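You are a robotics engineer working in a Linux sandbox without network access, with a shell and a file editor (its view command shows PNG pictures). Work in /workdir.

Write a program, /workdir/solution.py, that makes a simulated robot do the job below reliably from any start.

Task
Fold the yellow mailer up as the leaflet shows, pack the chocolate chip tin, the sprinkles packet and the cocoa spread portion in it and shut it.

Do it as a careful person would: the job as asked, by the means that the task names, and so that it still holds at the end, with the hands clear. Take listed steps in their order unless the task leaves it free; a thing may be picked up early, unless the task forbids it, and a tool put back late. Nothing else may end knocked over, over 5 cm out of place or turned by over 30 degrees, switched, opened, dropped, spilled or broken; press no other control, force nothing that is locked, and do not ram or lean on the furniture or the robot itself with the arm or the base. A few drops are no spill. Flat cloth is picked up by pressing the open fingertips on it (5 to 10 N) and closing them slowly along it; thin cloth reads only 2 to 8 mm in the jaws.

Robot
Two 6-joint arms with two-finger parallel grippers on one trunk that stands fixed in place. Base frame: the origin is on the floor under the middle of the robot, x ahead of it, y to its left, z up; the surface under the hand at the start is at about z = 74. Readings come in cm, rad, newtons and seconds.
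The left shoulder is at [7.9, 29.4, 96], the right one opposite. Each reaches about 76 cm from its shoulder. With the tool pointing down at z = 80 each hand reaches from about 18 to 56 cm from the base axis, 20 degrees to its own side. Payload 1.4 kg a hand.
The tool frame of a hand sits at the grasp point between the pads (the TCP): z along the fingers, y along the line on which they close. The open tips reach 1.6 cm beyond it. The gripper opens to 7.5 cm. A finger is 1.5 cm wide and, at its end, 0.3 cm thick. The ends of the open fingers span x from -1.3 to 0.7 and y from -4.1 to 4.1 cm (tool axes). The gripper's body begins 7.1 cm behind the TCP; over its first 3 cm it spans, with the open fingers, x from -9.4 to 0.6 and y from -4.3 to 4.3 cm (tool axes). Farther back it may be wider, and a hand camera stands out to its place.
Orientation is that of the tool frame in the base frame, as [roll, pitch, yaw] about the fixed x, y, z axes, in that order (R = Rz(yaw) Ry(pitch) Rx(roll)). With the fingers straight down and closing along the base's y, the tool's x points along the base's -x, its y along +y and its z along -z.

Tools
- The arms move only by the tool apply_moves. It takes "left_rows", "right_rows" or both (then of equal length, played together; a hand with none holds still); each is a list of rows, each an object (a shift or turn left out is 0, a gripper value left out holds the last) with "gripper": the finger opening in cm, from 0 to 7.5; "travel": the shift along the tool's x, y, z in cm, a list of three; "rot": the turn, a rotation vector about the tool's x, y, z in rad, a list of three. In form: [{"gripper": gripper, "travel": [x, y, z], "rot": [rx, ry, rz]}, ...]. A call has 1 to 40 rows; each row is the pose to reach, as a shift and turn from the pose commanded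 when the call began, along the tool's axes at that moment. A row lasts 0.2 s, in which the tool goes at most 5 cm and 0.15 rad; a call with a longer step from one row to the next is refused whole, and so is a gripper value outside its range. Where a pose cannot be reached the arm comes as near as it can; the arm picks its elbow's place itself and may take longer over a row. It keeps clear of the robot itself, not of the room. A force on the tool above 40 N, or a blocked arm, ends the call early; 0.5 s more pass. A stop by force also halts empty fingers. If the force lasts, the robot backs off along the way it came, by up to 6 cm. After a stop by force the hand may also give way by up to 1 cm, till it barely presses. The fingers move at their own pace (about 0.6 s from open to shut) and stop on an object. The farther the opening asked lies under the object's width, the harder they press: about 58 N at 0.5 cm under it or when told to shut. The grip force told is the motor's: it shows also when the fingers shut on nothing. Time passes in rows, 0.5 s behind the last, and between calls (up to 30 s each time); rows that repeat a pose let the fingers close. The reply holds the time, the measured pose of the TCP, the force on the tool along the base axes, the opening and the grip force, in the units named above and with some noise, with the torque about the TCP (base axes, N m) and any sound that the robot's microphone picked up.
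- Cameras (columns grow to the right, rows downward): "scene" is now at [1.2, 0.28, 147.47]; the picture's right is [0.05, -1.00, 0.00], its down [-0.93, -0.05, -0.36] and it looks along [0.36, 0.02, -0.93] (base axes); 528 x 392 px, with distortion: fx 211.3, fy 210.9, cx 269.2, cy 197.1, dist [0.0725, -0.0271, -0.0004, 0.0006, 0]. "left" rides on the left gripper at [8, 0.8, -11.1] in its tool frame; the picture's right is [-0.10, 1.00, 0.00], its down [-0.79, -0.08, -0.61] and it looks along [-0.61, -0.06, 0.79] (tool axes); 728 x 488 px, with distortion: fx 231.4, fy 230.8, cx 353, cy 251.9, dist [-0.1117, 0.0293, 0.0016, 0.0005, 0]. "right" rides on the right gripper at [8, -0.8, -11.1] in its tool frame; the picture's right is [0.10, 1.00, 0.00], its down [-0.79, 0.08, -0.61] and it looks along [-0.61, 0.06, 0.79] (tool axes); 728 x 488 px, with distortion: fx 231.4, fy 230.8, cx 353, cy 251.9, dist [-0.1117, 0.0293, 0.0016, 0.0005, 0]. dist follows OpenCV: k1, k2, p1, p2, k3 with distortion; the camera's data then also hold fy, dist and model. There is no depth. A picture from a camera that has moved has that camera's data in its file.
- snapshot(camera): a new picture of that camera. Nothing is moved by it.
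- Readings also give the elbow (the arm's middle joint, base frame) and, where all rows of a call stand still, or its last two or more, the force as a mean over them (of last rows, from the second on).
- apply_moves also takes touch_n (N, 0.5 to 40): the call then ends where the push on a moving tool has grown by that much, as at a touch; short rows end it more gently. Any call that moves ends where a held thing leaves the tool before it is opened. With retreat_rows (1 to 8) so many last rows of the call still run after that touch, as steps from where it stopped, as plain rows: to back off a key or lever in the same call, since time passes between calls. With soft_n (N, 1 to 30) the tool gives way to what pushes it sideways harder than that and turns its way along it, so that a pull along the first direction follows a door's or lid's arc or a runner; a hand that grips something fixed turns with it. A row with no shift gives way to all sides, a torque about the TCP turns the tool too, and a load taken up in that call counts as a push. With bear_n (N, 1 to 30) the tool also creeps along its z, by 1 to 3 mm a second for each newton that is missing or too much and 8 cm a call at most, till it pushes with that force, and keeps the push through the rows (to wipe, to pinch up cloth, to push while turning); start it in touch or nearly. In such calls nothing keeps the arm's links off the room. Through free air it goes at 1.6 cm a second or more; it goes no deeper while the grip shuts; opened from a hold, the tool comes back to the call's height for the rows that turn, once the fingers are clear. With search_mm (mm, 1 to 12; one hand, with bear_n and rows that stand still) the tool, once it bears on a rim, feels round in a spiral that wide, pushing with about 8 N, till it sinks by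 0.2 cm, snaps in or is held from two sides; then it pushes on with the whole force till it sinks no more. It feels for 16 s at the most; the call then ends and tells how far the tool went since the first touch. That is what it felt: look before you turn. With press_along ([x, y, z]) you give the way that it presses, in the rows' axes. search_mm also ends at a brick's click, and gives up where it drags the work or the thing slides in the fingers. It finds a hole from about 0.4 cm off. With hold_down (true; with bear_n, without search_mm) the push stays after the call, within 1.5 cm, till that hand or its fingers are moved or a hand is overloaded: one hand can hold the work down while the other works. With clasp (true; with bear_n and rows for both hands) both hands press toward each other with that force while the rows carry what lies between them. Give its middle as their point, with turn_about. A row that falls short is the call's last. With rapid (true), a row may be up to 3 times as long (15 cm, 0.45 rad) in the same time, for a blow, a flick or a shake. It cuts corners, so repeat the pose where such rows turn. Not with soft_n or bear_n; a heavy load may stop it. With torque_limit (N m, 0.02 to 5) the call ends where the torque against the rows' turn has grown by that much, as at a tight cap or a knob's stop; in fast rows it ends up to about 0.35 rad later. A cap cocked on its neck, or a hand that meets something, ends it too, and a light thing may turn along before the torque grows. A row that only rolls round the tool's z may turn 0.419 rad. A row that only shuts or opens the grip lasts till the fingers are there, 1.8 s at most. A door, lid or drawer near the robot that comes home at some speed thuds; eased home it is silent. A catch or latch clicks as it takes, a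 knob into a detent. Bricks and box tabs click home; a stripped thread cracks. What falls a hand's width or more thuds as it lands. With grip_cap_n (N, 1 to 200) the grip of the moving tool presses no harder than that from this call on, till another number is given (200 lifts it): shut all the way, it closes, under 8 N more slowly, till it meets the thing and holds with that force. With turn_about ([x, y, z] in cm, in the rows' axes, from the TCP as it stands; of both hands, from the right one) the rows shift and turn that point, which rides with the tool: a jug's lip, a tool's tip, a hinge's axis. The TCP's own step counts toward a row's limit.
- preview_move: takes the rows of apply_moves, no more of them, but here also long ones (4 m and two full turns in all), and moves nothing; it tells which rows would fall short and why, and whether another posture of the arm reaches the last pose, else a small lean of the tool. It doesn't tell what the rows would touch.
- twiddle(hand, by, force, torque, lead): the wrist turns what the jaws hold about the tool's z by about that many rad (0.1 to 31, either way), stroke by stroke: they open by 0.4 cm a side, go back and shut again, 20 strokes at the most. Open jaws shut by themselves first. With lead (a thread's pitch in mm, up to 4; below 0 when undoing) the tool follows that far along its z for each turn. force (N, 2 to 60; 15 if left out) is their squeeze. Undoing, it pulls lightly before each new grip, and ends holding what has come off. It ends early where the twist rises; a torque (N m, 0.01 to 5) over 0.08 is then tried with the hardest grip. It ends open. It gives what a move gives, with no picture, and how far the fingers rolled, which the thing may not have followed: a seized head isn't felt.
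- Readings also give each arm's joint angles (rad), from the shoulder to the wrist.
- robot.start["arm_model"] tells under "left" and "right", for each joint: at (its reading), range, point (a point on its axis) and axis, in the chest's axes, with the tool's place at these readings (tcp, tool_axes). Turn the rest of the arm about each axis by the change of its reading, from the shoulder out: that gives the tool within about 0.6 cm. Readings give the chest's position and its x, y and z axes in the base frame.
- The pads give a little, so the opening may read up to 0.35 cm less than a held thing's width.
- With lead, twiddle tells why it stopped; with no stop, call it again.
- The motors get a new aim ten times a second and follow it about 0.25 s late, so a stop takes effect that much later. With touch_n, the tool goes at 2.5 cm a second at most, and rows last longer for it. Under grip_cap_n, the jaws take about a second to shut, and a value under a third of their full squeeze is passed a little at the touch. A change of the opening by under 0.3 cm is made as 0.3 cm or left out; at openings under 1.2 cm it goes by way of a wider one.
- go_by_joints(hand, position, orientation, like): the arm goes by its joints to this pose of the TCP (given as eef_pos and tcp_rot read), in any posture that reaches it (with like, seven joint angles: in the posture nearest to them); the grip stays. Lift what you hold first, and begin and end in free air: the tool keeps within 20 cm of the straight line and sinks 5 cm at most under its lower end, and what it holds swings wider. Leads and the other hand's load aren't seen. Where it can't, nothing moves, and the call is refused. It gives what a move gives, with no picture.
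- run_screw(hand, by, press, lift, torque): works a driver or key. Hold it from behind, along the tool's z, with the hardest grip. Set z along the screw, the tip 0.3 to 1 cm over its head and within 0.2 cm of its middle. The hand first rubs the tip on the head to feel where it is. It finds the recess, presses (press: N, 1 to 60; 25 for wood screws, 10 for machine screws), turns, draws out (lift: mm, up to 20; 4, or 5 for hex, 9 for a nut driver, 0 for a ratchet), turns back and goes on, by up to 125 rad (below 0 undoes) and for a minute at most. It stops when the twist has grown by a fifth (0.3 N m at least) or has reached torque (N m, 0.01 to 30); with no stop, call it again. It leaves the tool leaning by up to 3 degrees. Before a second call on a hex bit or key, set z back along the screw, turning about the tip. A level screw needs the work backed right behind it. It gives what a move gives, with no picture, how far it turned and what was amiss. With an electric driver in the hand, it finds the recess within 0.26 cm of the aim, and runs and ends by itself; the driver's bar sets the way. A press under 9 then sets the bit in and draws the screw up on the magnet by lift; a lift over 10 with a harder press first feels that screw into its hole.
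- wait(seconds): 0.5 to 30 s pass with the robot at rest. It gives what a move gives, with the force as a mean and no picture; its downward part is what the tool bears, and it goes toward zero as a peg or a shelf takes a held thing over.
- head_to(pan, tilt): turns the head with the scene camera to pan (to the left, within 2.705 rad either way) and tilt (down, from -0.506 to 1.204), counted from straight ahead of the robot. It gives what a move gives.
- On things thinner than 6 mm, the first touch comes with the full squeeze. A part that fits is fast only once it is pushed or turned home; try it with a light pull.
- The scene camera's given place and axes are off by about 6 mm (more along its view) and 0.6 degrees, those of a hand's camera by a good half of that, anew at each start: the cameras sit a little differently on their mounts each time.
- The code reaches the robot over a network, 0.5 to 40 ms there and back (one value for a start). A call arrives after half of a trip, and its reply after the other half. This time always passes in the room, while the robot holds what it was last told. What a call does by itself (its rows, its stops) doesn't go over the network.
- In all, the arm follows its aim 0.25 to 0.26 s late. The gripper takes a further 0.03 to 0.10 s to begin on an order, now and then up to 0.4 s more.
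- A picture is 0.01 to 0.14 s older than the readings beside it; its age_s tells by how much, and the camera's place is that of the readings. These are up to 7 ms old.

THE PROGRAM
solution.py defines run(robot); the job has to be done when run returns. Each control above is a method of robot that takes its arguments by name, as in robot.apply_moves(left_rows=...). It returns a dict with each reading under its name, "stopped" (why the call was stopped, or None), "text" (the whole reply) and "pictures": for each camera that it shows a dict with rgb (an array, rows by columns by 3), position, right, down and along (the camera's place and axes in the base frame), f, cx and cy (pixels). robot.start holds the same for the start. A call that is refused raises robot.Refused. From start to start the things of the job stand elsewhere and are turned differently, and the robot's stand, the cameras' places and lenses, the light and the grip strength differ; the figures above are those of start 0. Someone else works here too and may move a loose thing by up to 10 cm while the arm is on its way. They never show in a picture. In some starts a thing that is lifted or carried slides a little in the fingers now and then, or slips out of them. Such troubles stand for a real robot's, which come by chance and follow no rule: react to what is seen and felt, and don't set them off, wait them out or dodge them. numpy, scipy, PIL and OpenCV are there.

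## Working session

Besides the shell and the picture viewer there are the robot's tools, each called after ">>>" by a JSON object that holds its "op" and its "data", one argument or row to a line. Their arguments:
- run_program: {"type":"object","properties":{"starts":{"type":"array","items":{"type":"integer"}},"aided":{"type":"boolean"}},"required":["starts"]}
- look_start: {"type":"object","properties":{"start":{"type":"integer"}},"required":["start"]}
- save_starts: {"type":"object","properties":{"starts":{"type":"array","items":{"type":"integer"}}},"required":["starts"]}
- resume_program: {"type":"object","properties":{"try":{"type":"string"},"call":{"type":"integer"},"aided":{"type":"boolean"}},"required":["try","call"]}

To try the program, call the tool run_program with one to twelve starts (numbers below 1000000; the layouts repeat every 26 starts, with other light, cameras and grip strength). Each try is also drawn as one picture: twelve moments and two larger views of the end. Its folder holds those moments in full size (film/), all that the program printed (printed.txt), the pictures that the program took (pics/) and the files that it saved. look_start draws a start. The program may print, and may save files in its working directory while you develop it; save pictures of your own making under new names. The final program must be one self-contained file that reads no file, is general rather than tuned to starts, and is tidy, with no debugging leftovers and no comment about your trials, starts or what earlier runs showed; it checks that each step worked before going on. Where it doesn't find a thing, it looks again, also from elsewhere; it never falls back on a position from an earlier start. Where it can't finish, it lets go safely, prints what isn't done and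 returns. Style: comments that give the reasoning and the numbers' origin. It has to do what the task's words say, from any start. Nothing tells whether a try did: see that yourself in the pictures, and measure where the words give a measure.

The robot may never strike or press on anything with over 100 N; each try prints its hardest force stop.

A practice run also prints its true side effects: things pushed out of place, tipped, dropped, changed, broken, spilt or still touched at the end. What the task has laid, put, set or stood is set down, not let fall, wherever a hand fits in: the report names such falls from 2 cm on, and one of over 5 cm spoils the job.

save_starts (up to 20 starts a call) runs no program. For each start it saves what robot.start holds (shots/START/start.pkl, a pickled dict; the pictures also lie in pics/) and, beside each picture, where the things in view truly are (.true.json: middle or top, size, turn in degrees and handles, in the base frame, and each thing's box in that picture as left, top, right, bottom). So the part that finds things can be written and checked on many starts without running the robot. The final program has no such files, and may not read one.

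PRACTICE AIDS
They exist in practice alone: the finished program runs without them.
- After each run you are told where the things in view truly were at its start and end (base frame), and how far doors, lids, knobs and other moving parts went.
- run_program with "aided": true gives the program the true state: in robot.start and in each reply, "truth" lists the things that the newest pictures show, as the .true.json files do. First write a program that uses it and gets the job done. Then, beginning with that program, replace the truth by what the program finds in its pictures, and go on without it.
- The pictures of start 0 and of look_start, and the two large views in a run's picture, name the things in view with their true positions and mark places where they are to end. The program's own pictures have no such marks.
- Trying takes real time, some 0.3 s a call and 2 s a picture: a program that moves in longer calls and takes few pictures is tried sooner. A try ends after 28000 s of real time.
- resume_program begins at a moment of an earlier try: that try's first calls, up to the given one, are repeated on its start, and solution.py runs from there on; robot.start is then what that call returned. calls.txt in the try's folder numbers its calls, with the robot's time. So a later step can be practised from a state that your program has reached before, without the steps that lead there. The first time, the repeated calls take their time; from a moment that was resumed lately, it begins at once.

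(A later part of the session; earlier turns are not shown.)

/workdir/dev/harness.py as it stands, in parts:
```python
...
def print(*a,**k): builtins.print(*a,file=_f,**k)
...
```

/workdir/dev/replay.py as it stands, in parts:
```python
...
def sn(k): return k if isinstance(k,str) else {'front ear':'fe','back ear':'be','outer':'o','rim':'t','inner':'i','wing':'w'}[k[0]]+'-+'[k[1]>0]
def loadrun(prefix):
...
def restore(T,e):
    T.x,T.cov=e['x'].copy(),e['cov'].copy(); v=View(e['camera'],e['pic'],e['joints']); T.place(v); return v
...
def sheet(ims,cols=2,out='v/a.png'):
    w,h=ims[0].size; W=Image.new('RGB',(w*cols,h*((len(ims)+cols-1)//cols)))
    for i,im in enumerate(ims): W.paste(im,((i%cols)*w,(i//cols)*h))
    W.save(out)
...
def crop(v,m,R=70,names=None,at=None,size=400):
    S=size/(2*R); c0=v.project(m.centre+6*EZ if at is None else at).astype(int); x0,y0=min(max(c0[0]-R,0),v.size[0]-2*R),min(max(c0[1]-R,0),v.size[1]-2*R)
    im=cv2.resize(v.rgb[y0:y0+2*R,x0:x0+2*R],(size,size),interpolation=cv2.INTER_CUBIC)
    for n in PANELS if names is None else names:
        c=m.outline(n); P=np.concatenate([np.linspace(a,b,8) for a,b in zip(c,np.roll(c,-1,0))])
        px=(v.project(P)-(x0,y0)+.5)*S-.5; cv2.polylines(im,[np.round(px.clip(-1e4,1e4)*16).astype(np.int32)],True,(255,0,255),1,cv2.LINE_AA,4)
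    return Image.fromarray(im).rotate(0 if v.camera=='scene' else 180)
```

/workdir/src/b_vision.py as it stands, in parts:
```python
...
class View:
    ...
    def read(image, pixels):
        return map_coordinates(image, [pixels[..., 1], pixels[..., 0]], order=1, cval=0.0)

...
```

```bash
cd /workdir && cat src/c_motion.py
```

```text
# ---------------------------------------------------------------- moving
TIP = vec(0.1, 0, 1.6)      # the end of the shut fingers, in tool axes
OPEN, SHUT = 7.5, 0.0
SIDE = {'left': 1, 'right': -1}
OTHER = {'left': 'right', 'right': 'left'}


def hand_balls(opening):
    """The hand as balls (x, y, z, radius) in tool axes, measured in the cameras' pictures."""
    finger = [(0.1, 0.15, 1.2, 0.5), (-0.3, 0.25, 0.3, 0.8), (-0.6, 0.4, -0.9, 1.1),
              (-0.7, 0.6, -2.5, 1.2), (-2.7, 0.6, -2.5, 1.1), (-0.7, 1, -4.5, 1.3),
              (-3.2, 1, -4.5, 1.3), (-5.6, 1, -4.7, 1.3)]
    half = max(2.7, opening / 2 + 0.9)
    return np.array([(x, side * (opening / 2 + y), z, r) for x, y, z, r in finger for side in (1, -1)]
                    + [(x, y, -7.5, 1.8) for x in (-0.9, -4.4, -7.8) for y in (-half, 0, half)]
                    + [(-4.4, 0, z, 3) for z in (-11, -14, -17)]
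                    + [(2, 0, -12.3, 0.8), (5, 0, -12.3, 0.8), (9, 0, -12.3, 2.1)])


def tool_axes(camera, tilt=0.0, toward=0.0):
    """Fingers leaning `tilt` off straight down, pointing to the heading `toward`, with the camera
    as near as may be to the heading `camera`."""
    z = sind(tilt) * heading(toward) - cosd(tilt) * EZ
    x = unit(heading(camera) - z * (heading(camera) @ z))
    return np.array([x, np.cross(z, x), z]).T


class Aim:
    """A true pose of the tool, given by where one of its points is, and its push on the world."""

    def __init__(self, place, axes, point=TIP, force=(0, 0, 0)):
        self.p, self.axes, self.force = place - axes @ point, axes, np.array(force, float)

    @property
    def tip(self):
        return self.p + self.axes @ TIP

    def shifted(self, by, force=(0, 0, 0)):
        return Aim(self.tip + by, self.axes, force=force)

    def pushing(self, force):
        return self.shifted(0, force)

    def toward(self, other, t):
        return Aim(self.tip + t * (other.tip - self.tip),
                   self.axes @ rotv(t * logr(self.axes.T @ other.axes)),
                   force=self.force + t * (other.force - self.force))


def stand_by_aim(hand):
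    """Up and aside, out of the head camera's view of the work."""
    return Aim(vec(31, 42 * SIDE[hand], 96), tool_axes(180))


class Arms:
    """Moves the hands to true poses. The joints are springs with friction, so each command lies
    beyond its aim by the friction's lag and by the stretch that gives the wanted push."""
    STIFFNESS = vec(80, 80, 80, 10, 10, 10)     # N m per rad, from pressing on the table
    LAG = np.radians([0.3, 0.85, 0.6, 0.5, 0.5, 0.42])      # of a joint behind its last motion

    def __init__(self, robot, tracker):
        self.robot, self.tracker, self.reply = robot, tracker, robot.start
        self.command, self.aim, self.way, self.bias, self.goal = {}, {}, {}, {}, {}
        self.clicks = 0
        for hand in HANDS:
            self.way[hand] = np.zeros(6)
            self.start_afresh(hand)

    def joints(self, hand):
        return np.array(self.reply[hand + '_joint angles'])[Kinematics.JOINTS]

    def opening(self, hand):
        return self.reply[hand + '_width']

    def actual(self, hand):
        force = self.aim[hand].force if hand in self.aim else np.zeros(3)
        p, rot, _ = self.tracker.tool(hand, self.joints(hand), force)
        return Aim(p, rot, np.zeros(3))

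    def start_afresh(self, hand, command_known=False):
        """After a move that ended early, go on from where the arm is."""
        self.goal[hand], self.bias[hand] = self.joints(hand), np.zeros(6)
        self.aim[hand] = self.actual(hand)
        if not command_known:
            self.command[hand] = self.tracker.kin[hand].pose(self.goal[hand] + self.LAG * self.way[hand])

    def resync(self, hand):
        """Rows are steps from the robot's last command, which is known only roughly after a call that
        ended early. A move to an absolute pose, in free air, makes it known again."""
        p, rot = self.command[hand]
        self.reply = self.robot.go_by_joints(
            hand=hand, position=p.tolist(), orientation=Rotation.from_matrix(rot).as_euler('xyz').tolist(),
            like=list(self.reply[hand + '_joint angles']))

    def room(self, hand, aims):
        """The least room to the joints' limits over these aims, in rad."""
        return min(self.tracker.joints_for(hand, aim.p, aim.axes)[1] for aim in aims)

    def balls(self, hand, q, opening):
        """The hand, the wrist's two motors and the forearm as balls in the base frame."""
        kin, balls = self.tracker.kin[hand], hand_balls(opening)
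        p, rot, _ = self.tracker.tool(hand, q)
        _, _, points, axes = kin.chain(q)
        wrist = p + rot @ kin.wrist_in_tool
        back = axes[4] * np.sign((points[3] - wrist) @ axes[4])
        arm = [wrist + 3 * back, wrist + 6.5 * back] + [
            points[3] + t * (points[2] - points[3]) for t in np.arange(0, 0.8, 0.15)]
        return np.r_[p + balls[:, :3] @ rot.T, arm], np.r_[balls[:, 3], [3.3] * len(arm)]

    def clearance(self, hand, q, opening, mailer, other=None):
        """The gap to the mailer, the other arm, the things on the table (none is over 2.5 cm high)
        and the plate that the arms stand on (it reaches to x = 16.3 and z = 86)."""
        points, radii = self.balls(hand, q, opening)
        other = OTHER[hand], self.goal[OTHER[hand]] if other is None else other
        theirs, their_radii = self.balls(*other, self.opening(other[0]))
        gaps = (mailer.distance(points), points[:, 2] - TABLE - 1,
                np.hypot(np.maximum(points[:, 0] - 16.3, 0), np.maximum(points[:, 2] - 86, 0)),
                (np.linalg.norm(points[:, None] - theirs, axis=-1) - their_radii).min(1))
        return (np.min(gaps, 0) - radii).min()

    def command_for(self, hand, aim):
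        kin = self.tracker.kin[hand]
        q, room = self.tracker.joints_for(hand, aim.p, aim.axes, aim.force)
        if room < -0.02:
            raise Failed(f'the {hand} hand cannot reach {aim.tip.round()}')
        self.way[hand] = np.clip(self.way[hand] + (q - self.goal[hand]) / np.radians(0.3), -1, 1)
        self.goal[hand] = q
        _, rot, jac = kin.jacobian(q)
        torque = (jac[:3].T @ aim.force + jac[3:].T @ np.cross(rot @ TIP, aim.force)) / 100
        q = q + torque / self.STIFFNESS + self.LAG * self.way[hand] + self.bias[hand]
        return kin.pose(np.clip(q, kin.limits[:, 0] + 0.01, kin.limits[:, 1] - 0.01))

    def move(self, paths, step=1.5, rest=2, grip=None, **options):
        """Play paths ({hand: aim or list of aims}, lists of one length) at `step` cm a row.
        `grip` gives a hand's opening: one for the whole path, or one for each aim."""
        paths = {hand: path if isinstance(path, list) else [path] for hand, path in paths.items()}
        rows, counts = {hand: [] for hand in paths}, []
        for aims in zip(*paths.values()):
            count = max(max(np.linalg.norm(aim.tip - self.aim[hand].tip) / step,
                            np.linalg.norm(logr(self.aim[hand].axes.T @ aim.axes)) / 0.11,
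                            np.linalg.norm(aim.force - self.aim[hand].force) / 4, 1)
                        for hand, aim in zip(paths, aims))
            count = math.ceil(count - 1e-6)
            counts.append(count)
            for hand, aim in zip(paths, aims):
                rows[hand] += [self.command_for(hand, self.aim[hand].toward(aim, (i + 1) / count))
                               for i in range(count)]
                self.aim[hand] = aim
        for hand in rows:
            rows[hand] += rows[hand][-1:] * rest
        jaws = {hand: np.interp(np.arange(len(rows[hand])) + 1, np.cumsum(counts),
                                np.broadcast_to(opening, len(counts)))
                for hand, opening in (grip or {}).items()}
        self.play(rows, jaws, options)

    def play(self, rows, jaws, options):
        """Send commanded poses, split so that no row and no call is too long."""
        fine, source, last = {hand: [] for hand in rows}, [], dict(self.command)
        for index, poses in enumerate(zip(*rows.values())):
            steps = {hand: (p - last[hand][0], logr(last[hand][1].T @ rot))
                     for hand, (p, rot) in zip(rows, poses)}
            count = max(int(max(np.linalg.norm(d) / 4.8, np.linalg.norm(w) / 0.145)) + 1
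                        for d, w in steps.values())
            source += [index] * count
            for hand, (d, w) in steps.items():
                p, rot = last[hand]
                fine[hand] += [(p + d * t, rot @ rotv(w * t)) for t in np.arange(1, count + 1) / count]
                last[hand] = fine[hand][-1]
        total, done = len(next(iter(fine.values()))), 0
        while done < total:
            # A call's turn is a rotation vector, which must stay short of half a turn.
            count = min(40, total - done)
            while any(np.linalg.norm(logr(self.command[hand][1].T @ rot)) > 2.5
                      for hand in fine for _, rot in fine[hand][done:done + count]):
                count -= 1
            call = {}
            for hand in fine:
                p0, rot0 = self.command[hand]
                call[hand + '_rows'] = [
                    {'travel': ((p - p0) @ rot0).tolist(), 'rot': logr(rot0.T @ rot).tolist(),
                     **({'gripper': float(jaws[hand][index])} if hand in jaws else {})}
                    for (p, rot), index in zip(fine[hand][done:done + count], source[done:])]
            self.send(call, {hand: poses[done:done + count] for hand, poses in fine.items()}, options)
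            done += count

    def send(self, call, poses, options):
        """Play one call's rows, as far as the robot's preview finds them free."""
        short = [int(row) for row in re.findall(r'\(row (\d+):', self.robot.preview_move(**call)['text'])]
        count = min([row - 1 for row in short] + [len(rows) for rows in call.values()])
        if count:
            self.reply = self.robot.apply_moves(**{key: rows[:count] for key, rows in call.items()}, **options)
            self.command.update({hand: poses[hand][count - 1] for hand in poses})
            text = self.reply['text']
            self.clicks += text.count('click')
            if self.reply['stopped'] or 'out of reach' in text:
                for hand in poses:
                    self.start_afresh(hand)
                raise (Slipped if 'left the tool' in text else Failed)(
                    self.reply['stopped'] or 'an arm fell short of its path')
        if short:
            for hand in poses:
                self.start_afresh(hand, command_known=True)
            raise Blocked('an arm has no room for its path')

    def settle(self, hand, within=0.15):
        """Nudge the joints until the fingertips are this near their aim (in free air)."""
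        aim = self.aim[hand]
        for _ in range(4):
            if np.linalg.norm(self.actual(hand).tip - aim.tip) < within:
                break
            self.goal[hand] = self.tracker.joints_for(hand, aim.p, aim.axes, aim.force)[0]
            error = self.goal[hand] - self.joints(hand)
            off = abs(error) > np.radians([0.08, 0.08, 0.08, 0.25, 0.25, 0.5])
            onward = off & (error * self.way[hand] > 0.9 * abs(error))
            self.bias[hand] = np.clip(self.bias[hand] + 0.7 * error * onward, -0.02, 0.02)
            self.way[hand] = np.where(off, np.sign(error), self.way[hand])
            self.move({hand: aim}, rest=1)

    def follow(self, hand, aims, openings=SHUT):
        """Step along aims against a springy load. A leaning hand yields a centimetre to 1.4 N, so
        what the fingertips lag behind is added to the push, up to 4 N. Card that only brushes one
        of the fingers ends a move as if it had been dropped; that step is then taken again."""
        extra = np.zeros(3)
        for aim, opening in zip(aims, np.broadcast_to(openings, len(aims))):
            for _ in range(3):
                with suppress(Slipped):
                    self.move({hand: aim.pushing(aim.force + extra)}, step=0.8, rest=1, grip={hand: opening})
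                    break
            extra += aim.tip - self.actual(hand).tip
            extra *= 4 / max(4, np.linalg.norm(extra))

    def route(self, hand, aim, opening, mailer):
        """Joint angles on the way to an aim: straight if that is clear, else over or around."""
        def joints(pose):
            q, room = self.tracker.joints_for(hand, pose.p, pose.axes)
            return q if room > -0.02 else None

        start, end = self.goal[hand], joints(aim)
        if end is None:
            raise Failed(f'the {hand} hand cannot reach {aim.tip.round()}')
        here, aside = self.aim[hand], stand_by_aim(hand)
        middle = Aim(*self.tracker.tool(hand, (start + end) / 2)[:2], np.zeros(3))
        detours = [[]]
        for by in (5, 10, 15):
            for way in (EZ, vec(0, 0.8 * SIDE[hand], 0.6), vec(-0.7, 0, 0.7)):
                out, back = here.shifted(by * way), aim.shifted(by * way)
                detours += [[middle.shifted(by * way)], [out, back], [out, aside, back]]
        enough = min([2.5] + [self.clearance(hand, q, opening, mailer) - 0.3 for q in (start, end)])
        best = (-np.inf, None)
        for detour in detours:
            knots = [start] + [q for q in map(joints, detour) if q is not None] + [end]
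            path = [a + (b - a) * t for a, b in zip(knots, knots[1:]) for t in np.linspace(
                0, 1, math.ceil((abs(b - a) / vec(6, 8, 8, 10, 9, 9)).max() * 88) + 2)[1:]]
            gap = min(self.clearance(hand, q, opening, mailer) for q in path)
            if gap > best[0]:
                best = (gap, path)
            if gap >= enough:
                break
        return best[1]

    def swing(self, targets, grip=None):
        """Go to far aims along lines of the joints, which no joint limit can block."""
        mailer, grip = self.tracker.mailer(), grip or {}
        paths = {hand: self.route(hand, aim, max(self.opening(hand), grip.get(hand, 0)), mailer)
                 for hand, aim in targets.items()}
        count = max(map(len, paths.values()))
        for hand, path in paths.items():
            self.bias[hand] *= 0.5
            paths[hand] = ([Aim(*self.tracker.tool(hand, q)[:2], np.zeros(3)) for q in path[:-1]]
                           + [targets[hand]] * (count - len(path) + 1))
        self.move(paths, step=4.5, grip=grip)

    def set_grip(self, hand, opening, **options):
        self.play({hand: [self.command[hand]] * 4}, {hand: [opening] * 4}, options)

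    def view(self, camera):
        picture = self.robot.snapshot(camera=camera)['pictures'][camera]
        if camera == 'scene':
            view = View(camera, picture)
        else:
            view = View(camera, picture, (self.joints(camera), self.aim[camera].force))
            self.tracker.new_posture(camera, self.joints(camera))
        self.tracker.place(view)
        return view
```

```bash
cd /workdir && cat dev/harness.py dev/build.sh dev/xf.py dev/s.sh dev/o.sh; cat runs/084_start69/out.txt | cut -c1-260; cat runs/084_start60/out.txt | cut -c1-260
```

```text
# ---- dev harness
import pickle,base64,builtins,traceback,time
np.set_printoptions(precision=2,suppress=True,linewidth=200)
_f=open('out.txt','w',buffering=1)
def print(*a,**k): builtins.print(*a,file=_f,**k)
SH={'right front ear':('front ear',1),'left front ear':('front ear',-1),'right back ear':('back ear',1),'left back ear':('back ear',-1),'front wall':'front','back wall':'back','right outer wall':('outer',1),'left outer wall':('outer',-1),'right wall top':('rim',1),'left wall top':('rim',-1),'right inner wall':('inner',1),'left inner wall':('inner',-1),'lid':'lid','tuck flap':'flap','right lid wing':('wing',1),'left lid wing':('wing',-1)}
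def sn(k): return k if isinstance(k,str) else {'front ear':'fe','back ear':'be','outer':'o','rim':'t','inner':'i','wing':'w'}[k[0]]+'-+'[k[1]>0]
WATCH=True
class Spy:
    def __init__(s,robot): s._r=robot; s.start=robot.start; s.n=0; s.log=[]; s.Refused=robot.Refused; s.ang={}; s.fresh=set(); s.pose=None; s.items={}; s.note(robot.start); s.job=None; s.last=robot.start
    def note(s,r):
        if r.get('truth'): s.fresh=set()
        for t in r.get('truth') or []:
            if t['name']=='yellow mailer': s.pose=(t['centre'],t['yaw'],t['tilt'])
            elif t['name'][14:] in SH and 'now' in t: s.ang[SH[t['name'][14:]]]=t['now']; s.fresh.add(SH[t['name'][14:]])
            elif 'centre' in t: s.items[t['name']]=t
    def __getattr__(s,name):
        def call(**k):
            old=s.pose; r=getattr(s._r,name)(**k); s.n+=1; s.note(r)
            if WATCH and old and (np.hypot(*(np.array(old[0])-s.pose[0])[:2])>.45 or abs(old[1]-s.pose[1])>2):
                fr=[f.name for f in traceback.extract_stack()[:-1] if f.name not in('g','play','run','trial','<module>')][-3:]; print('   moved',s.n,fr,s.pose)
            extra=[l for l in r.get('text','').split('\n') if l and not l.startswith(('t:','left_','right_','left j','right j','chest','head'))]
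            if name in('apply_moves','go_by_joints') and (extra or r['stopped']): print('   !',s.n,r['stopped'],extra)
            if name=='apply_moves' and s.job:
                A=s.job.arms; A.reply=r; B=[body(s.job.tracker.kin[h],h,A.actual(h).p,A.actual(h).axes,A.opening(h)) for h in HANDS]; g=gap(*B)
                if g[0]<1.5: print('   hands close',s.n,float(g[0]),*g[1:])
            if name=='snapshot' and s.job:
                T=s.job.tracker; c=k['camera']; A=s.job.arms
                s.log.append(dict(n=s.n,camera=c,joints=None if c=='scene' else (A.joints(c),A.aim[c].force),x=T.x.copy(),cov=T.cov.copy(),ang=dict(s.ang),fresh=set(s.fresh),pose=s.pose,items=dict(s.items),hands={h:(A.actual(h).p,A.actual(h).axes,A.opening(h)) for h in HANDS}))
            if 't' in r: s.last=r
            return r
        return call
    def say(s,*a):
        print(f"#{s.n} t{s.last['t']:.0f}",*a,'|',s.pose,' '.join(f"{sn(k)}={v:.0f}"+('' if k in s.fresh else '?') for k,v in s.ang.items() if abs(v)>1.5))
def keep(job,label):
    r=job.robot; st=dict(n=r.n,tracker={k:v for k,v in job.tracker.__dict__.items() if k!='kin'},kin={h:job.tracker.kin[h].__dict__ for h in HANDS},
        arms={k:v for k,v in job.arms.__dict__.items() if k not in('robot','tracker','reply','aim','move')},aim={h:a.__dict__ for h,a in job.arms.aim.items()},
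        job={k:v for k,v in job.__dict__.items() if k not in('robot','tracker','arms','views') and not callable(v)},spy=(r.ang,r.pose,r.items))
    pickle.dump(st,open(f'state_{r.n}.pkl','wb')); label and r.say('KEEP',label)
def begin(robot):
    r=Spy(robot)
    if not RESUME: job=Job(r); r.job=job; return job
    st=pickle.loads(base64.b64decode(RESUME)); r.n=st['n']; r.ang,r.pose,r.items=st['spy']; r.note(robot.start)
    def mk(c,d): o=c.__new__(c); o.__dict__.update(d); return o
    T=mk(Tracker,st['tracker']); T.kin={h:mk(Kinematics,d) for h,d in st['kin'].items()}
    A=mk(Arms,st['arms']); A.robot,A.tracker,A.reply=r,T,robot.start; A.aim={h:mk(Aim,d) for h,d in st['aim'].items()}
    job=mk(Job,st['job']); job.robot,job.tracker,job.arms,job.views=r,T,A,[]; r.job=job
    job.__dict__.setdefault('carrier',None)
    if 'locked' not in job.__dict__: job.locked=[h for h in HANDS if ('outer',-SIDE[h]) not in job.free]; job.free=[n for n in job.free if abs(job.angle(n))>5 or n=='lid']
    return job
def use_truth(job,pose=False):
    r=job.robot
    for k in r.fresh: job.tracker.expect_angle(k,r.ang[k],.5)
    if pose: job.tracker.expect_pose(r.pose[0],r.pose[1],.5,1)
def est(job,*a):
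    m=job.tracker.mailer(); job.robot.say(*a,'est',m.centre[:2],round(wrap(m.yaw),1),' '.join(f"{sn(k)}={v:.0f}" for k,v in m.angles.items() if abs(v)>2.5))
def tipat(job,h):
    m=job.tracker.mailer(); a=job.arms.actual(h)
    return f"{h[0]} uvz {(a.tip-m.centre)@m.axes} err {a.tip-job.arms.aim[h].tip} f {job.arms.aim[h].force.round(1)} F {np.round(job.arms.reply[h+'_wrist_force']).astype(int)} w {job.arms.opening(h)}"
def trace(job,*names):
    for n in names:
        def mk(f,n):
            def g(*a,**k):
                x=f(*a,**k); est(job,n,*[y for y in a if isinstance(y,(str,int))]); return x
            return g
        setattr(job,n,mk(getattr(job,n),n))
def run(robot):
    job=begin(robot)
    try: trial(job)
    except Exception: print('\n'.join(l for l in traceback.format_exc().split('\n')[-14:] if '~~' not in l and '^^' not in l))
    pickle.dump(job.robot.log,open('log.pkl','wb'))
def chatty(job,hand,*names):
    A,r=job.arms,job.robot; mv=A.move
    def move(*a,**k):
        mv(*a,**k); print(' ',r.n,tipat(job,hand),' '.join(f"{sn(n)}={r.ang.get(n,0):.0f}"+('' if n in r.fresh else '?') for n in names),r.pose)
    A.move=move
def filmy(job,hand,cams,*names):
    A,r=job.arms,job.robot; mv=A.move
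    def move(*a,**k):
        mv(*a,**k)
        for c in cams: A.view(c)
        print(' ',r.n,tipat(job,hand),' '.join(f"{sn(n)}={r.ang.get(n,0):.0f}"+('' if n in r.fresh else '?') for n in names),r.pose)
    A.move=move
def diff(job):
    r,m=job.robot,job.mailer
    e=' '.join(f"{sn(k)}={v:.0f}"+(f"/{m.angles[k]:.0f}" if abs(v-m.angles[k])>2.5 else '')+('' if k in r.fresh else '?') for k,v in r.ang.items() if max(abs(v),abs(m.angles[k]))>4 and (k in job.free or abs(v-90)>9))
    return f"({r.pose[0][0]},{r.pose[0][1]}){r.pose[1]:.0f}"+(f" tilt{r.pose[2]}" if r.pose[2] else '')+f" e{np.linalg.norm(m.centre[:2]-r.pose[0][:2]):.1f}/{wrap(m.yaw-r.pose[1]):.0f} {e}"
def itemsay(job,name):
    r=job.robot; t=r.items.get(name)
    if not t: return ''
    l=(np.array(t['centre'])-r.pose[0])@turn(EZ,r.pose[1])
    return f" in{l.round(1)} {wrap(t['yaw']-r.pose[1]):.0f} t{t['tilt']}" if abs(l[0])<10 and abs(l[1])<7 else f" at{t['centre']} {t['yaw']} t{t['tilt']}"
def full(job,upto=99,tries=2):
    global WATCH; WATCH=False
    r=job.robot; steps=job.plan(); first=getattr(job,'stage',0)
    if first: job.take_stock()
    for i,(words,act,done) in list(enumerate(steps))[first:upto]:
        def act2():
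            act2.n+=1
            if act2.n>1: print(f'   AGAIN #{r.n}',words,diff(job),*[itemsay(job,it.name) for it in ITEMS if it.name in words])
            try: act()
            except (Failed,r.Refused) as e: print(f'   TROUBLE #{r.n}',words,str(e)[:150],[f.name for f in traceback.extract_tb(e.__traceback__)][1:-1]); raise
        act2.n=0
        try: job.achieve(act2,done,tries)
        finally: print(f"{i} #{r.n} t{r.last['t']:.0f}",words.replace('the ',''),diff(job),*[itemsay(job,it.name) for it in ITEMS if it.name in words or 'shut' in words])
        job.stage=i+1; keep(job,None)
def chunky(job,hand,cams,n,*names):
    """split long single-hand paths in chunks of n aims, with pictures"""
    A,r=job.arms,job.robot; mv=A.move
    def say():
        for c in cams: r.snapshot(camera=c)
        print(' ',r.n,tipat(job,hand),' '.join(f"{sn(n)}={r.ang.get(n,0):.0f}"+('' if n in r.fresh else '?') for n in names),r.pose[0][:2],r.pose[1],r.pose[2] or '')
    def move(paths,**k):
        p=paths.get(hand)
        if len(paths)==1 and isinstance(p,list) and len(p)>n:
            g=(k.get('grip') or {}).get(hand)
            for i in range(0,len(p),n):
                kk=dict(k)
                if g is not None: kk['grip']={hand:np.broadcast_to(g,len(p))[i:i+n]}
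                mv({hand:p[i:i+n]},**kk); say()
        else: mv(paths,**k); say()
    A.move=move
def plain(job): job.arms.__dict__.pop('move',None)
#!/bin/sh
# dev/build.sh dev/xN.py [RUNPREFIX CALL]
cd /workdir; cat src/*.py dev/body.py dev/harness.py $1 > solution.py
if [ -n "$2" ]; then echo "RESUME='$(base64 -w0 runs/$2*/state_$3.pkl)'" >> solution.py; else echo "RESUME=None" >> solution.py; fi
python3 -c "import ast;ast.parse(open('solution.py').read())"
def trial(job): full(job)
#!/bin/sh
# short log of the last n runs
cd /workdir; for d in $(ls -d runs/* | tail -${1:-1}); do echo "== $d"; grep -v "^ *File\|^    \|^[0-9]* #\|click, click'\]$\|^Traceback\|^$" $d/out.txt | cut -c1-200 | head -${2:-8}; grep "^[0-9]* #" $d/out.txt | tail -1; done
#!/bin/sh
cd /workdir; for d in $(ls -d runs/* | tail -${1:-1}); do echo "== $d"; cat $d/out.txt; done
0 #31 t41 find blank and table (43.0,-14.4)-95 e0.7/0 
1 #87 t98 put chocolate chip tin aside (43.1,-14.4)-95 e0.8/-0   at[53.4, -41.3, 75.1] 156.0 t0
2 #115 t126 put sprinkles packet aside (43.1,-14.5)-95 e0.8/0   at[35.4, -41.4, 75.0] 75.0 t0
3 #145 t161 put cocoa spread portion aside (43.1,-14.5)-95 e0.8/0   at[46.2, 41.1, 74.9] -75.0 t0
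4 #191 t233 fold front wall up (40.2,-0.4)-90 e0.7/0 front=85?
5 #273 t343 fold back wall up (45.6,3.3)95 e0.6/-0 front=79? be+=-18 back=92? be-=-18
6 #320 t394 turn front to robot (42.7,0.0)-90 e0.6/-0 front=85? be+=-17? back=88? be-=-17?
7 #357 t454 fold right ears in (42.1,-0.1)-91 e0.6/0 fe+=89? front=86? be+=96? back=76? be-=-16?
8 #394 t508 fold left ears in (41.8,0.2)-91 e0.6/0 fe-=89 fe+=89/94? front=86? be+=95? back=67? be-=89?
   TROUBLE #423 roll and lock the left side the back wall leans out []
   AGAIN #442 roll and lock the left side (42.5,-3.0)-87 e0.6/0 fe-=89? fe+=89 front=86? be+=90/94 back=82? be-=89?
   ! 479 None ['heard: click, click']
9 #496 t624 roll and lock left side (42.6,-3.0)-87 e0.5/0 fe+=89 be+=90/95
   ! 522 None ['heard: click, click']
10 #539 t681 roll and lock right side (42.6,-3.0)-86 e0.5/-0 
11 #575 t716 pack chocolate chip tin (42.6,-3.0)-86 e0.5/-0   in[ 0.  -0.9  1.2] -114 t0
12 #613 t752 pack sprinkles packet (42.6,-3.0)-86 e0.6/-0   in[ 5.5 -0.4  1.1] -180 t0
13 #651 t789 pack cocoa spread portion (42.5,-2.6)-87 e0.6/0   in[-5.4 -0.6  1. ] 0 t0
14 #709 t848 fold left wing in (42.4,-2.6)-87 e0.6/-0 w-=96
15 #765 t901 fold right wing in (42.2,-2.6)-87 e0.5/0 w+=98 w-=95
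16 #798 t951 crease flap (42.4,-2.3)-90 e0.5/-0 w+=97/101 w-=82/85 flap=55?
   AGAIN #874 shut the lid (44.7,-2.6)-91 e0.6/0 w+=97 w-=88/85 lid=56 flap=54
   TROUBLE #884 shut the lid 8.195876436113618 is not a number from 0 to 7.5 ['shut_lid', 'follow', 'move', 'play', 'send', 'call', 'call']
17 #903 t1048 shut lid (44.7,-2.6)-91 e0.6/0 w+=97 w-=88/85 lid=56 flap=58  in[0.7 3.  1.2] -118 t0  in[5.5 2.2 1.1] 178 t0  in[-5.5  2.7  1. ] 0 t0
Traceback (most recent call last):
  File "solution.py", line 1939, in run
    try: trial(job)
  File "solution.py", line 1994, in trial
    def trial(job): full(job)
  File "solution.py", line 1974, in full
    try: job.achieve(act2,done,tries)
  File "solution.py", line 1144, in achieve
    raise Failed(trouble)
<run_path>.Failed: 8.195876436113618 is not a number from 0 to 7.5

0 #31 t39 find blank and table (39.4,11.4)-107 e0.6/0 
   ! 44 stopped in row 3 (right hand): the held thing left the tool; the commanded pose is now the measured one ['stopped in row 3 (right hand): the held thing left the tool; the commanded pose is now the measured one']
   TROUBLE #44 put the chocolate chip tin aside stopped in row 3 (right hand): the held thing left the tool; the commanded pose is now the measured one ['park', 'pick_up', 'move', 'play']
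   AGAIN #79 put the chocolate chip tin aside (39.4,11.4)-107 e0.5/-0   at[43.2, -17.0, 75.1] -38.0 t0
1 #113 t107 put chocolate chip tin aside (39.4,11.4)-107 e0.5/-0   at[46.7, -41.3, 75.1] -53.0 t0
2 #145 t137 put sprinkles packet aside (39.4,11.4)-107 e0.5/-0   at[36.6, -41.4, 75.0] 75.0 t0
3 #145 t137 put cocoa spread portion aside (39.4,11.4)-107 e0.5/-0   at[42.9, 41.3, 74.9] -165.0 t0
4 #193 t212 fold front wall up (35.5,0.4)-90 e0.4/-0 front=85?
5 #298 t340 fold back wall up (45.9,3.7)95 e0.4/0 front=77? back=92? be-=-18? be+=-18/-21
6 #355 t399 turn front to robot (42.6,0.2)-90 e0.4/0 front=85? back=89? be-=-18? be+=-18?
7 #392 t459 fold right ears in (42.4,0.2)-90 e0.4/0 front=85? fe+=90? back=76? be-=-16? be+=95/98?
8 #429 t513 fold left ears in (42.1,0.3)-90 e0.4/-0 front=86? fe-=88 fe+=90/93 back=67? be-=92? be+=95?
   TROUBLE #458 roll and lock the left side the back wall leans out []
   AGAIN #477 roll and lock the left side (42.7,-3.0)-87 e0.4/0 front=86? fe-=88? fe+=90 back=82? be-=92? be+=88/92
   ! 516 None ['heard: click, click']
9 #533 t630 roll and lock left side (42.8,-3.2)-88 e0.4/-0 fe+=90 be+=89/94
   ! 580 None ['heard: click, click']
10 #597 t714 roll and lock right side (42.3,0.0)-90 e0.4/0 
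11 #633 t750 pack chocolate chip tin (42.3,0.0)-90 e0.4/0   in[ 0.3 -0.7  1.2] 40 t0
   TROUBLE #636 pack the sprinkles packet the sprinkles packet is out of reach ['pack']
   AGAIN #655 pack the sprinkles packet (42.3,0.0)-90 e0.4/0   at[30.6, -40.5, 75.0] 75.0 t0
   TROUBLE #660 pack the sprinkles packet an arm has no room for its path ['pack', 'park', 'pick_up', 'move', 'play']
   ! 662 None ["right hand out of reach, approached as far as the arm can: row 2 (row 2: the arm would meet the robot's body; short by 0.3 cm and 0.0 rad)"]
12 #679 t788 pack sprinkles packet (42.3,0.0)-90 e0.4/0   at[30.6, -40.5, 75.0] 75.0 t0
Traceback (most recent call last):
  File "solution.py", line 1939, in run
    try: trial(job)
  File "solution.py", line 1994, in trial
    def trial(job): full(job)
  File "solution.py", line 1974, in full
    try: job.achieve(act2,done,tries)
  File "solution.py", line 1144, in achieve
    raise Failed(trouble)
<run_path>.Failed: an arm has no room for its path
```

```bash
cd /workdir && cat dev/replay.py dev/offjob.py; ls runs/084_start69 runs/084_start69/film; ls runs/084_start69/pics | tail -20
```

```text
# offline: views + logged tracker states of a run
import pickle,glob,json
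from PIL import Image
for f in sorted(glob.glob('src/*.py')): exec(open(f).read())
np.set_printoptions(precision=2,suppress=True,linewidth=200)
def sn(k): return k if isinstance(k,str) else {'front ear':'fe','back ear':'be','outer':'o','rim':'t','inner':'i','wing':'w'}[k[0]]+'-+'[k[1]>0]
def loadrun(prefix):
    d=sorted(glob.glob(f'runs/{prefix}*'))[0]; log=pickle.load(open(d+'/log.pkl','rb'))
    st=pickle.load(open(sorted(glob.glob(d+'/state_*.pkl'))[0],'rb'))
    def mk(c,dd): o=c.__new__(c); o.__dict__.update(dd); return o
    T=mk(Tracker,st['tracker']); T.kin={h:mk(Kinematics,k) for h,k in st['kin'].items()}
    fs=[f for f in sorted(glob.glob(d+'/pics/*.png')) if '/000_' not in f][-len(log):]
    for e,f in zip(log,fs):
        assert e['camera'] in f,(e['camera'],f)
        p=json.load(open(f[:-3]+'json')); p['rgb']=np.array(Image.open(f).convert('RGB')); e['pic']=p; e['file']=f
    return T,log
def restore(T,e):
    T.x,T.cov=e['x'].copy(),e['cov'].copy(); v=View(e['camera'],e['pic'],e['joints']); T.place(v); return v
def overlay(v,m,scale=1.0):
    im=np.ascontiguousarray(v.rgb.copy())
    for n in PANELS:
        c=m.outline(n); P=np.concatenate([np.linspace(a,b,8) for a,b in zip(c,np.roll(c,-1,0))]); px=v.project(P); ok=v.sees(P,-50)
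        for a,b,o1,o2 in zip(px,px[1:],ok,ok[1:]):
            if o1 and o2: cv2.line(im,tuple(np.round(a*16).astype(int)),tuple(np.round(b*16).astype(int)),(255,0,255),1,cv2.LINE_AA,4)
    im=Image.fromarray(im)
    im=im.crop((120,60,420,261)) if v.camera=='scene' else im.rotate(180)
    return im.resize((int(728*scale),int(488*scale)),Image.LANCZOS)
def sheet(ims,cols=2,out='v/a.png'):
    w,h=ims[0].size; W=Image.new('RGB',(w*cols,h*((len(ims)+cols-1)//cols)))
    for i,im in enumerate(ims): W.paste(im,((i%cols)*w,(i//cols)*h))
    W.save(out)
def show(m): return f"{m.centre[:2]} {wrap(m.yaw):.1f} "+' '.join(f"{sn(k)}={v:.0f}" for k,v in m.angles.items() if abs(v)>2.5)
def crop(v,m,R=70,names=None,at=None,size=400):
    S=size/(2*R); c0=v.project(m.centre+6*EZ if at is None else at).astype(int); x0,y0=min(max(c0[0]-R,0),v.size[0]-2*R),min(max(c0[1]-R,0),v.size[1]-2*R)
    im=cv2.resize(v.rgb[y0:y0+2*R,x0:x0+2*R],(size,size),interpolation=cv2.INTER_CUBIC)
    for n in PANELS if names is None else names:
        c=m.outline(n); P=np.concatenate([np.linspace(a,b,8) for a,b in zip(c,np.roll(c,-1,0))])
        px=(v.project(P)-(x0,y0)+.5)*S-.5; cv2.polylines(im,[np.round(px.clip(-1e4,1e4)*16).astype(np.int32)],True,(255,0,255),1,cv2.LINE_AA,4)
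    return Image.fromarray(im).rotate(0 if v.camera=='scene' else 180)
# offline job from a saved state: job=offjob('073_start42',219)
import pickle,glob
for f in sorted(glob.glob('src/*.py'))+['dev/body.py']: exec(compile(open(f).read(),f,'exec'))
np.set_printoptions(precision=2,suppress=True,linewidth=200)
def offjob(run,n):
    st=pickle.load(open(glob.glob(f'runs/{run}*/state_{n}.pkl')[0],'rb'))
    def mk(c,d): o=c.__new__(c); o.__dict__.update(d); return o
    T=mk(Tracker,st['tracker']); T.kin={h:mk(Kinematics,d) for h,d in st['kin'].items()}
    A=mk(Arms,st['arms']); A.tracker=T; A.aim={h:mk(Aim,d) for h,d in st['aim'].items()}
    job=mk(Job,st['job']); job.tracker,job.arms=T,A; return job
runs/084_start69:
calls.txt
film
film.png
log.pkl
out.txt
pics
printed.txt
solution.py
state_115.pkl
state_145.pkl
state_191.pkl
state_273.pkl
state_31.pkl
state_320.pkl
state_357.pkl
state_394.pkl
state_496.pkl
state_539.pkl
state_575.pkl
state_613.pkl
state_651.pkl
state_709.pkl
state_765.pkl
state_798.pkl
state_87.pkl

runs/084_start69/film:
00_0s.png
01_61s.png
02_123s.png
03_254s.png
04_386s.png
05_508s.png
06_625s.png
07_753s.png
08_896s.png
09_958s.png
10_1017s.png
11_1049s.png
913_right.json
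913_right.png
914_scene.json
914_scene.png
917_scene.json
917_scene.png
918_left.json
918_left.png
919_right.json
919_right.png
922_right.json
922_right.png
923_scene.json
923_scene.png
946_scene.json
946_scene.png
947_left.json
947_left.png
948_right.json
948_right.png
```

```bash
cd /workdir && cat > /tmp/a.py <<'E'
exec(open('dev/replay.py').read())
T,log=loadrun('084_start69')
sel=[e for e in log if 755<=e['n']<=875]
for e in sel: print(e['n'],e['camera'],{sn(k):round(v) for k,v in e['ang'].items() if k in (('wing',1),('wing',-1),'lid','flap') and k in e['fresh']})
ims=[]
for e in sel:
    v=restore(T,e)
    im=Image.fromarray(v.rgb)
    im=im.crop((120,60,420,261)) if v.camera=='scene' else im.rotate(180)
    ims.append(im.resize((485,325)))
sheet(ims[:16],4)
E
python3 /tmp/a.py; for r in runs/084_start5* runs/084_start6[3457] runs/081_start5[79]; do echo $r; grep "^1[4567] " $r/out.txt | cut -c1-130; done
```

```text
760 left {'w+': 98, 'w-': 95, 'lid': -2, 'flap': 1}
763 scene {'w+': 98, 'w-': 95}
764 left {'w+': 98, 'w-': 95}
765 right {'w+': 98, 'w-': 95}
768 left {'w-': 95, 'lid': -2, 'flap': 1}
796 scene {'w+': 97, 'w-': 82}
797 left {'w+': 97, 'w-': 82}
798 right {'w+': 97, 'w-': 82}
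801 right {'w+': 97, 'w-': 82, 'lid': -1, 'flap': 55}
802 scene {'w+': 97, 'w-': 82, 'lid': -1, 'flap': 55}
868 right {'w+': 97, 'w-': 88, 'lid': 56, 'flap': 54}
869 scene {'w+': 97, 'w-': 88, 'lid': 56, 'flap': 54}
872 scene {'w+': 97, 'w-': 88, 'flap': 54}
873 left {'w+': 97, 'w-': 88, 'lid': 56, 'flap': 54}
874 right {'w+': 97, 'w-': 88, 'lid': 56, 'flap': 54}
runs/084_start52
14 #641 t775 fold left wing in (41.2,0.7)-94 e0.1/0 w-=98
15 #697 t831 fold right wing in (41.2,0.8)-96 e0.2/0 w+=95/98 w-=98
16 #730 t883 crease flap (40.7,0.9)-97 e0.1/1 w+=95/99 flap=54/50? w-=98/100
17 #806 t948 shut lid (40.8,0.9)-96 e0.1/-0 w+=95? lid=91/95? flap=89? w-=98/100?  in[0.4 3.1 1.2] -131 t0  in[5.2 2.2 1.1] 178 t0
runs/084_start54
14 #629 t775 fold left wing in (42.0,1.4)-93 e0.7/-0 w-=93
15 #687 t835 fold right wing in (42.0,1.4)-93 e0.9/-0 w-=92 w+=91
16 #720 t890 crease flap (41.9,1.4)-95 e0.8/0 w-=93/95 w+=91/94 flap=53?
17 #796 t956 shut lid (41.8,1.5)-95 e0.8/0 w-=93/97 lid=91/94? w+=91? flap=89?  in[0.9 3.  1.2] -46 t0  in[5.3 2.2 1.1] 0 t0  in[-
runs/084_start63
14 #604 t740 fold left wing in (42.4,-0.2)-92 e0.7/0 w-=96
15 #660 t797 fold right wing in (42.2,-0.1)-92 e0.6/0 w+=98/101 w-=94
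16 #693 t849 crease flap (42.0,0.0)-92 e0.6/-0 w+=96/101 flap=54/52? w-=95
17 #769 t915 shut lid (42.2,0.1)-93 e0.6/0 w+=96? lid=91/95? flap=89? w-=95?  in[0.6 2.8 1.2] 137 t0  in[5.5 2.  1.1] 179 t0  in[-
runs/084_start64
14 #622 t760 fold left wing in (42.0,1.1)-92 e0.1/-1 w-=94
15 #678 t817 fold right wing in (41.9,1.2)-93 e0.3/0 w-=94 w+=96/99
16 #711 t868 crease flap (41.7,1.2)-93 e0.1/0 w-=94/97 w+=96/100 flap=54?
17 #787 t933 shut lid (41.7,1.3)-93 e0.1/0 w-=94/97 lid=91/93? w+=96? flap=89?  in[0.9 2.8 1.2] 129 t0  in[5.3 2.1 1.1] -2 t0  in[
runs/084_start65
14 #635 t789 fold left wing in (43.1,1.3)-93 e0.5/1 w-=98
15 #691 t845 fold right wing in (43.2,1.4)-93 e0.6/-0 w-=98 w+=92/95
16 #724 t897 crease flap (43.4,1.6)-96 e0.4/-0 w-=95/98 flap=53/48? w+=92/95
17 #800 t963 shut lid (43.3,1.8)-96 e0.5/-0 w-=95/99? lid=91/95? flap=89? w+=92?  in[0.7 3.  1.2] -99 t0  in[5.3 2.2 1.1] 179 t0  
runs/084_start67
14 #652 t798 fold left wing in (41.3,0.5)-92 e0.4/0 w-=92
15 #708 t856 fold right wing in (41.0,0.5)-92 e0.4/0 w-=91 w+=97
16 #741 t911 crease flap (40.8,0.7)-92 e0.4/-0 w-=91/94 flap=54? w+=93/98
17 #817 t977 shut lid (40.8,0.8)-92 e0.4/-0 w-=91/95? lid=91/95? flap=89? w+=93/96  in[0.7 3.  1.2] 152 t0  in[5.2 2.2 1.1] 178 t0
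runs/081_start57
14 #372 t765 fold left wing in (41.4,-1.5)-92 e0.3/-0 w-=96
15 #403 t823 fold right wing in (41.3,-1.5)-92 e0.2/-0 w+=91/96 w-=96
16 #422 t876 crease flap (41.4,-1.2)-95 e0.3/0 w+=91/96 flap=52/49? w-=94/97
17 #464 t943 shut lid (41.6,-1.0)-96 e0.2/0 w+=91/94? lid=91/95? flap=89? w-=94/98?  in[0.8 2.9 1.2] 0 t0  in[5.6 2.1 1.1] 179 t0 
runs/081_start59
14 #397 t815 fold left wing in (42.4,1.3)-95 e0.4/0 i+=100/89? t+=80/89 w-=96
15 #428 t871 fold right wing in (42.1,1.3)-95 e0.4/-0 i+=100/89? t+=80/89 w+=96 w-=96
16 #447 t922 crease flap (41.8,1.4)-95 e0.4/-1 i+=100/89? t+=80/89 w+=96/99 flap=54/50? w-=96/100
17 #489 t987 shut lid (42.0,1.5)-95 e0.4/-1 i+=100/89 t+=80/89 w+=96? lid=91/95? flap=89? w-=96/100  in[0.7 3.  1.2] 86 t0  in[5.2
```

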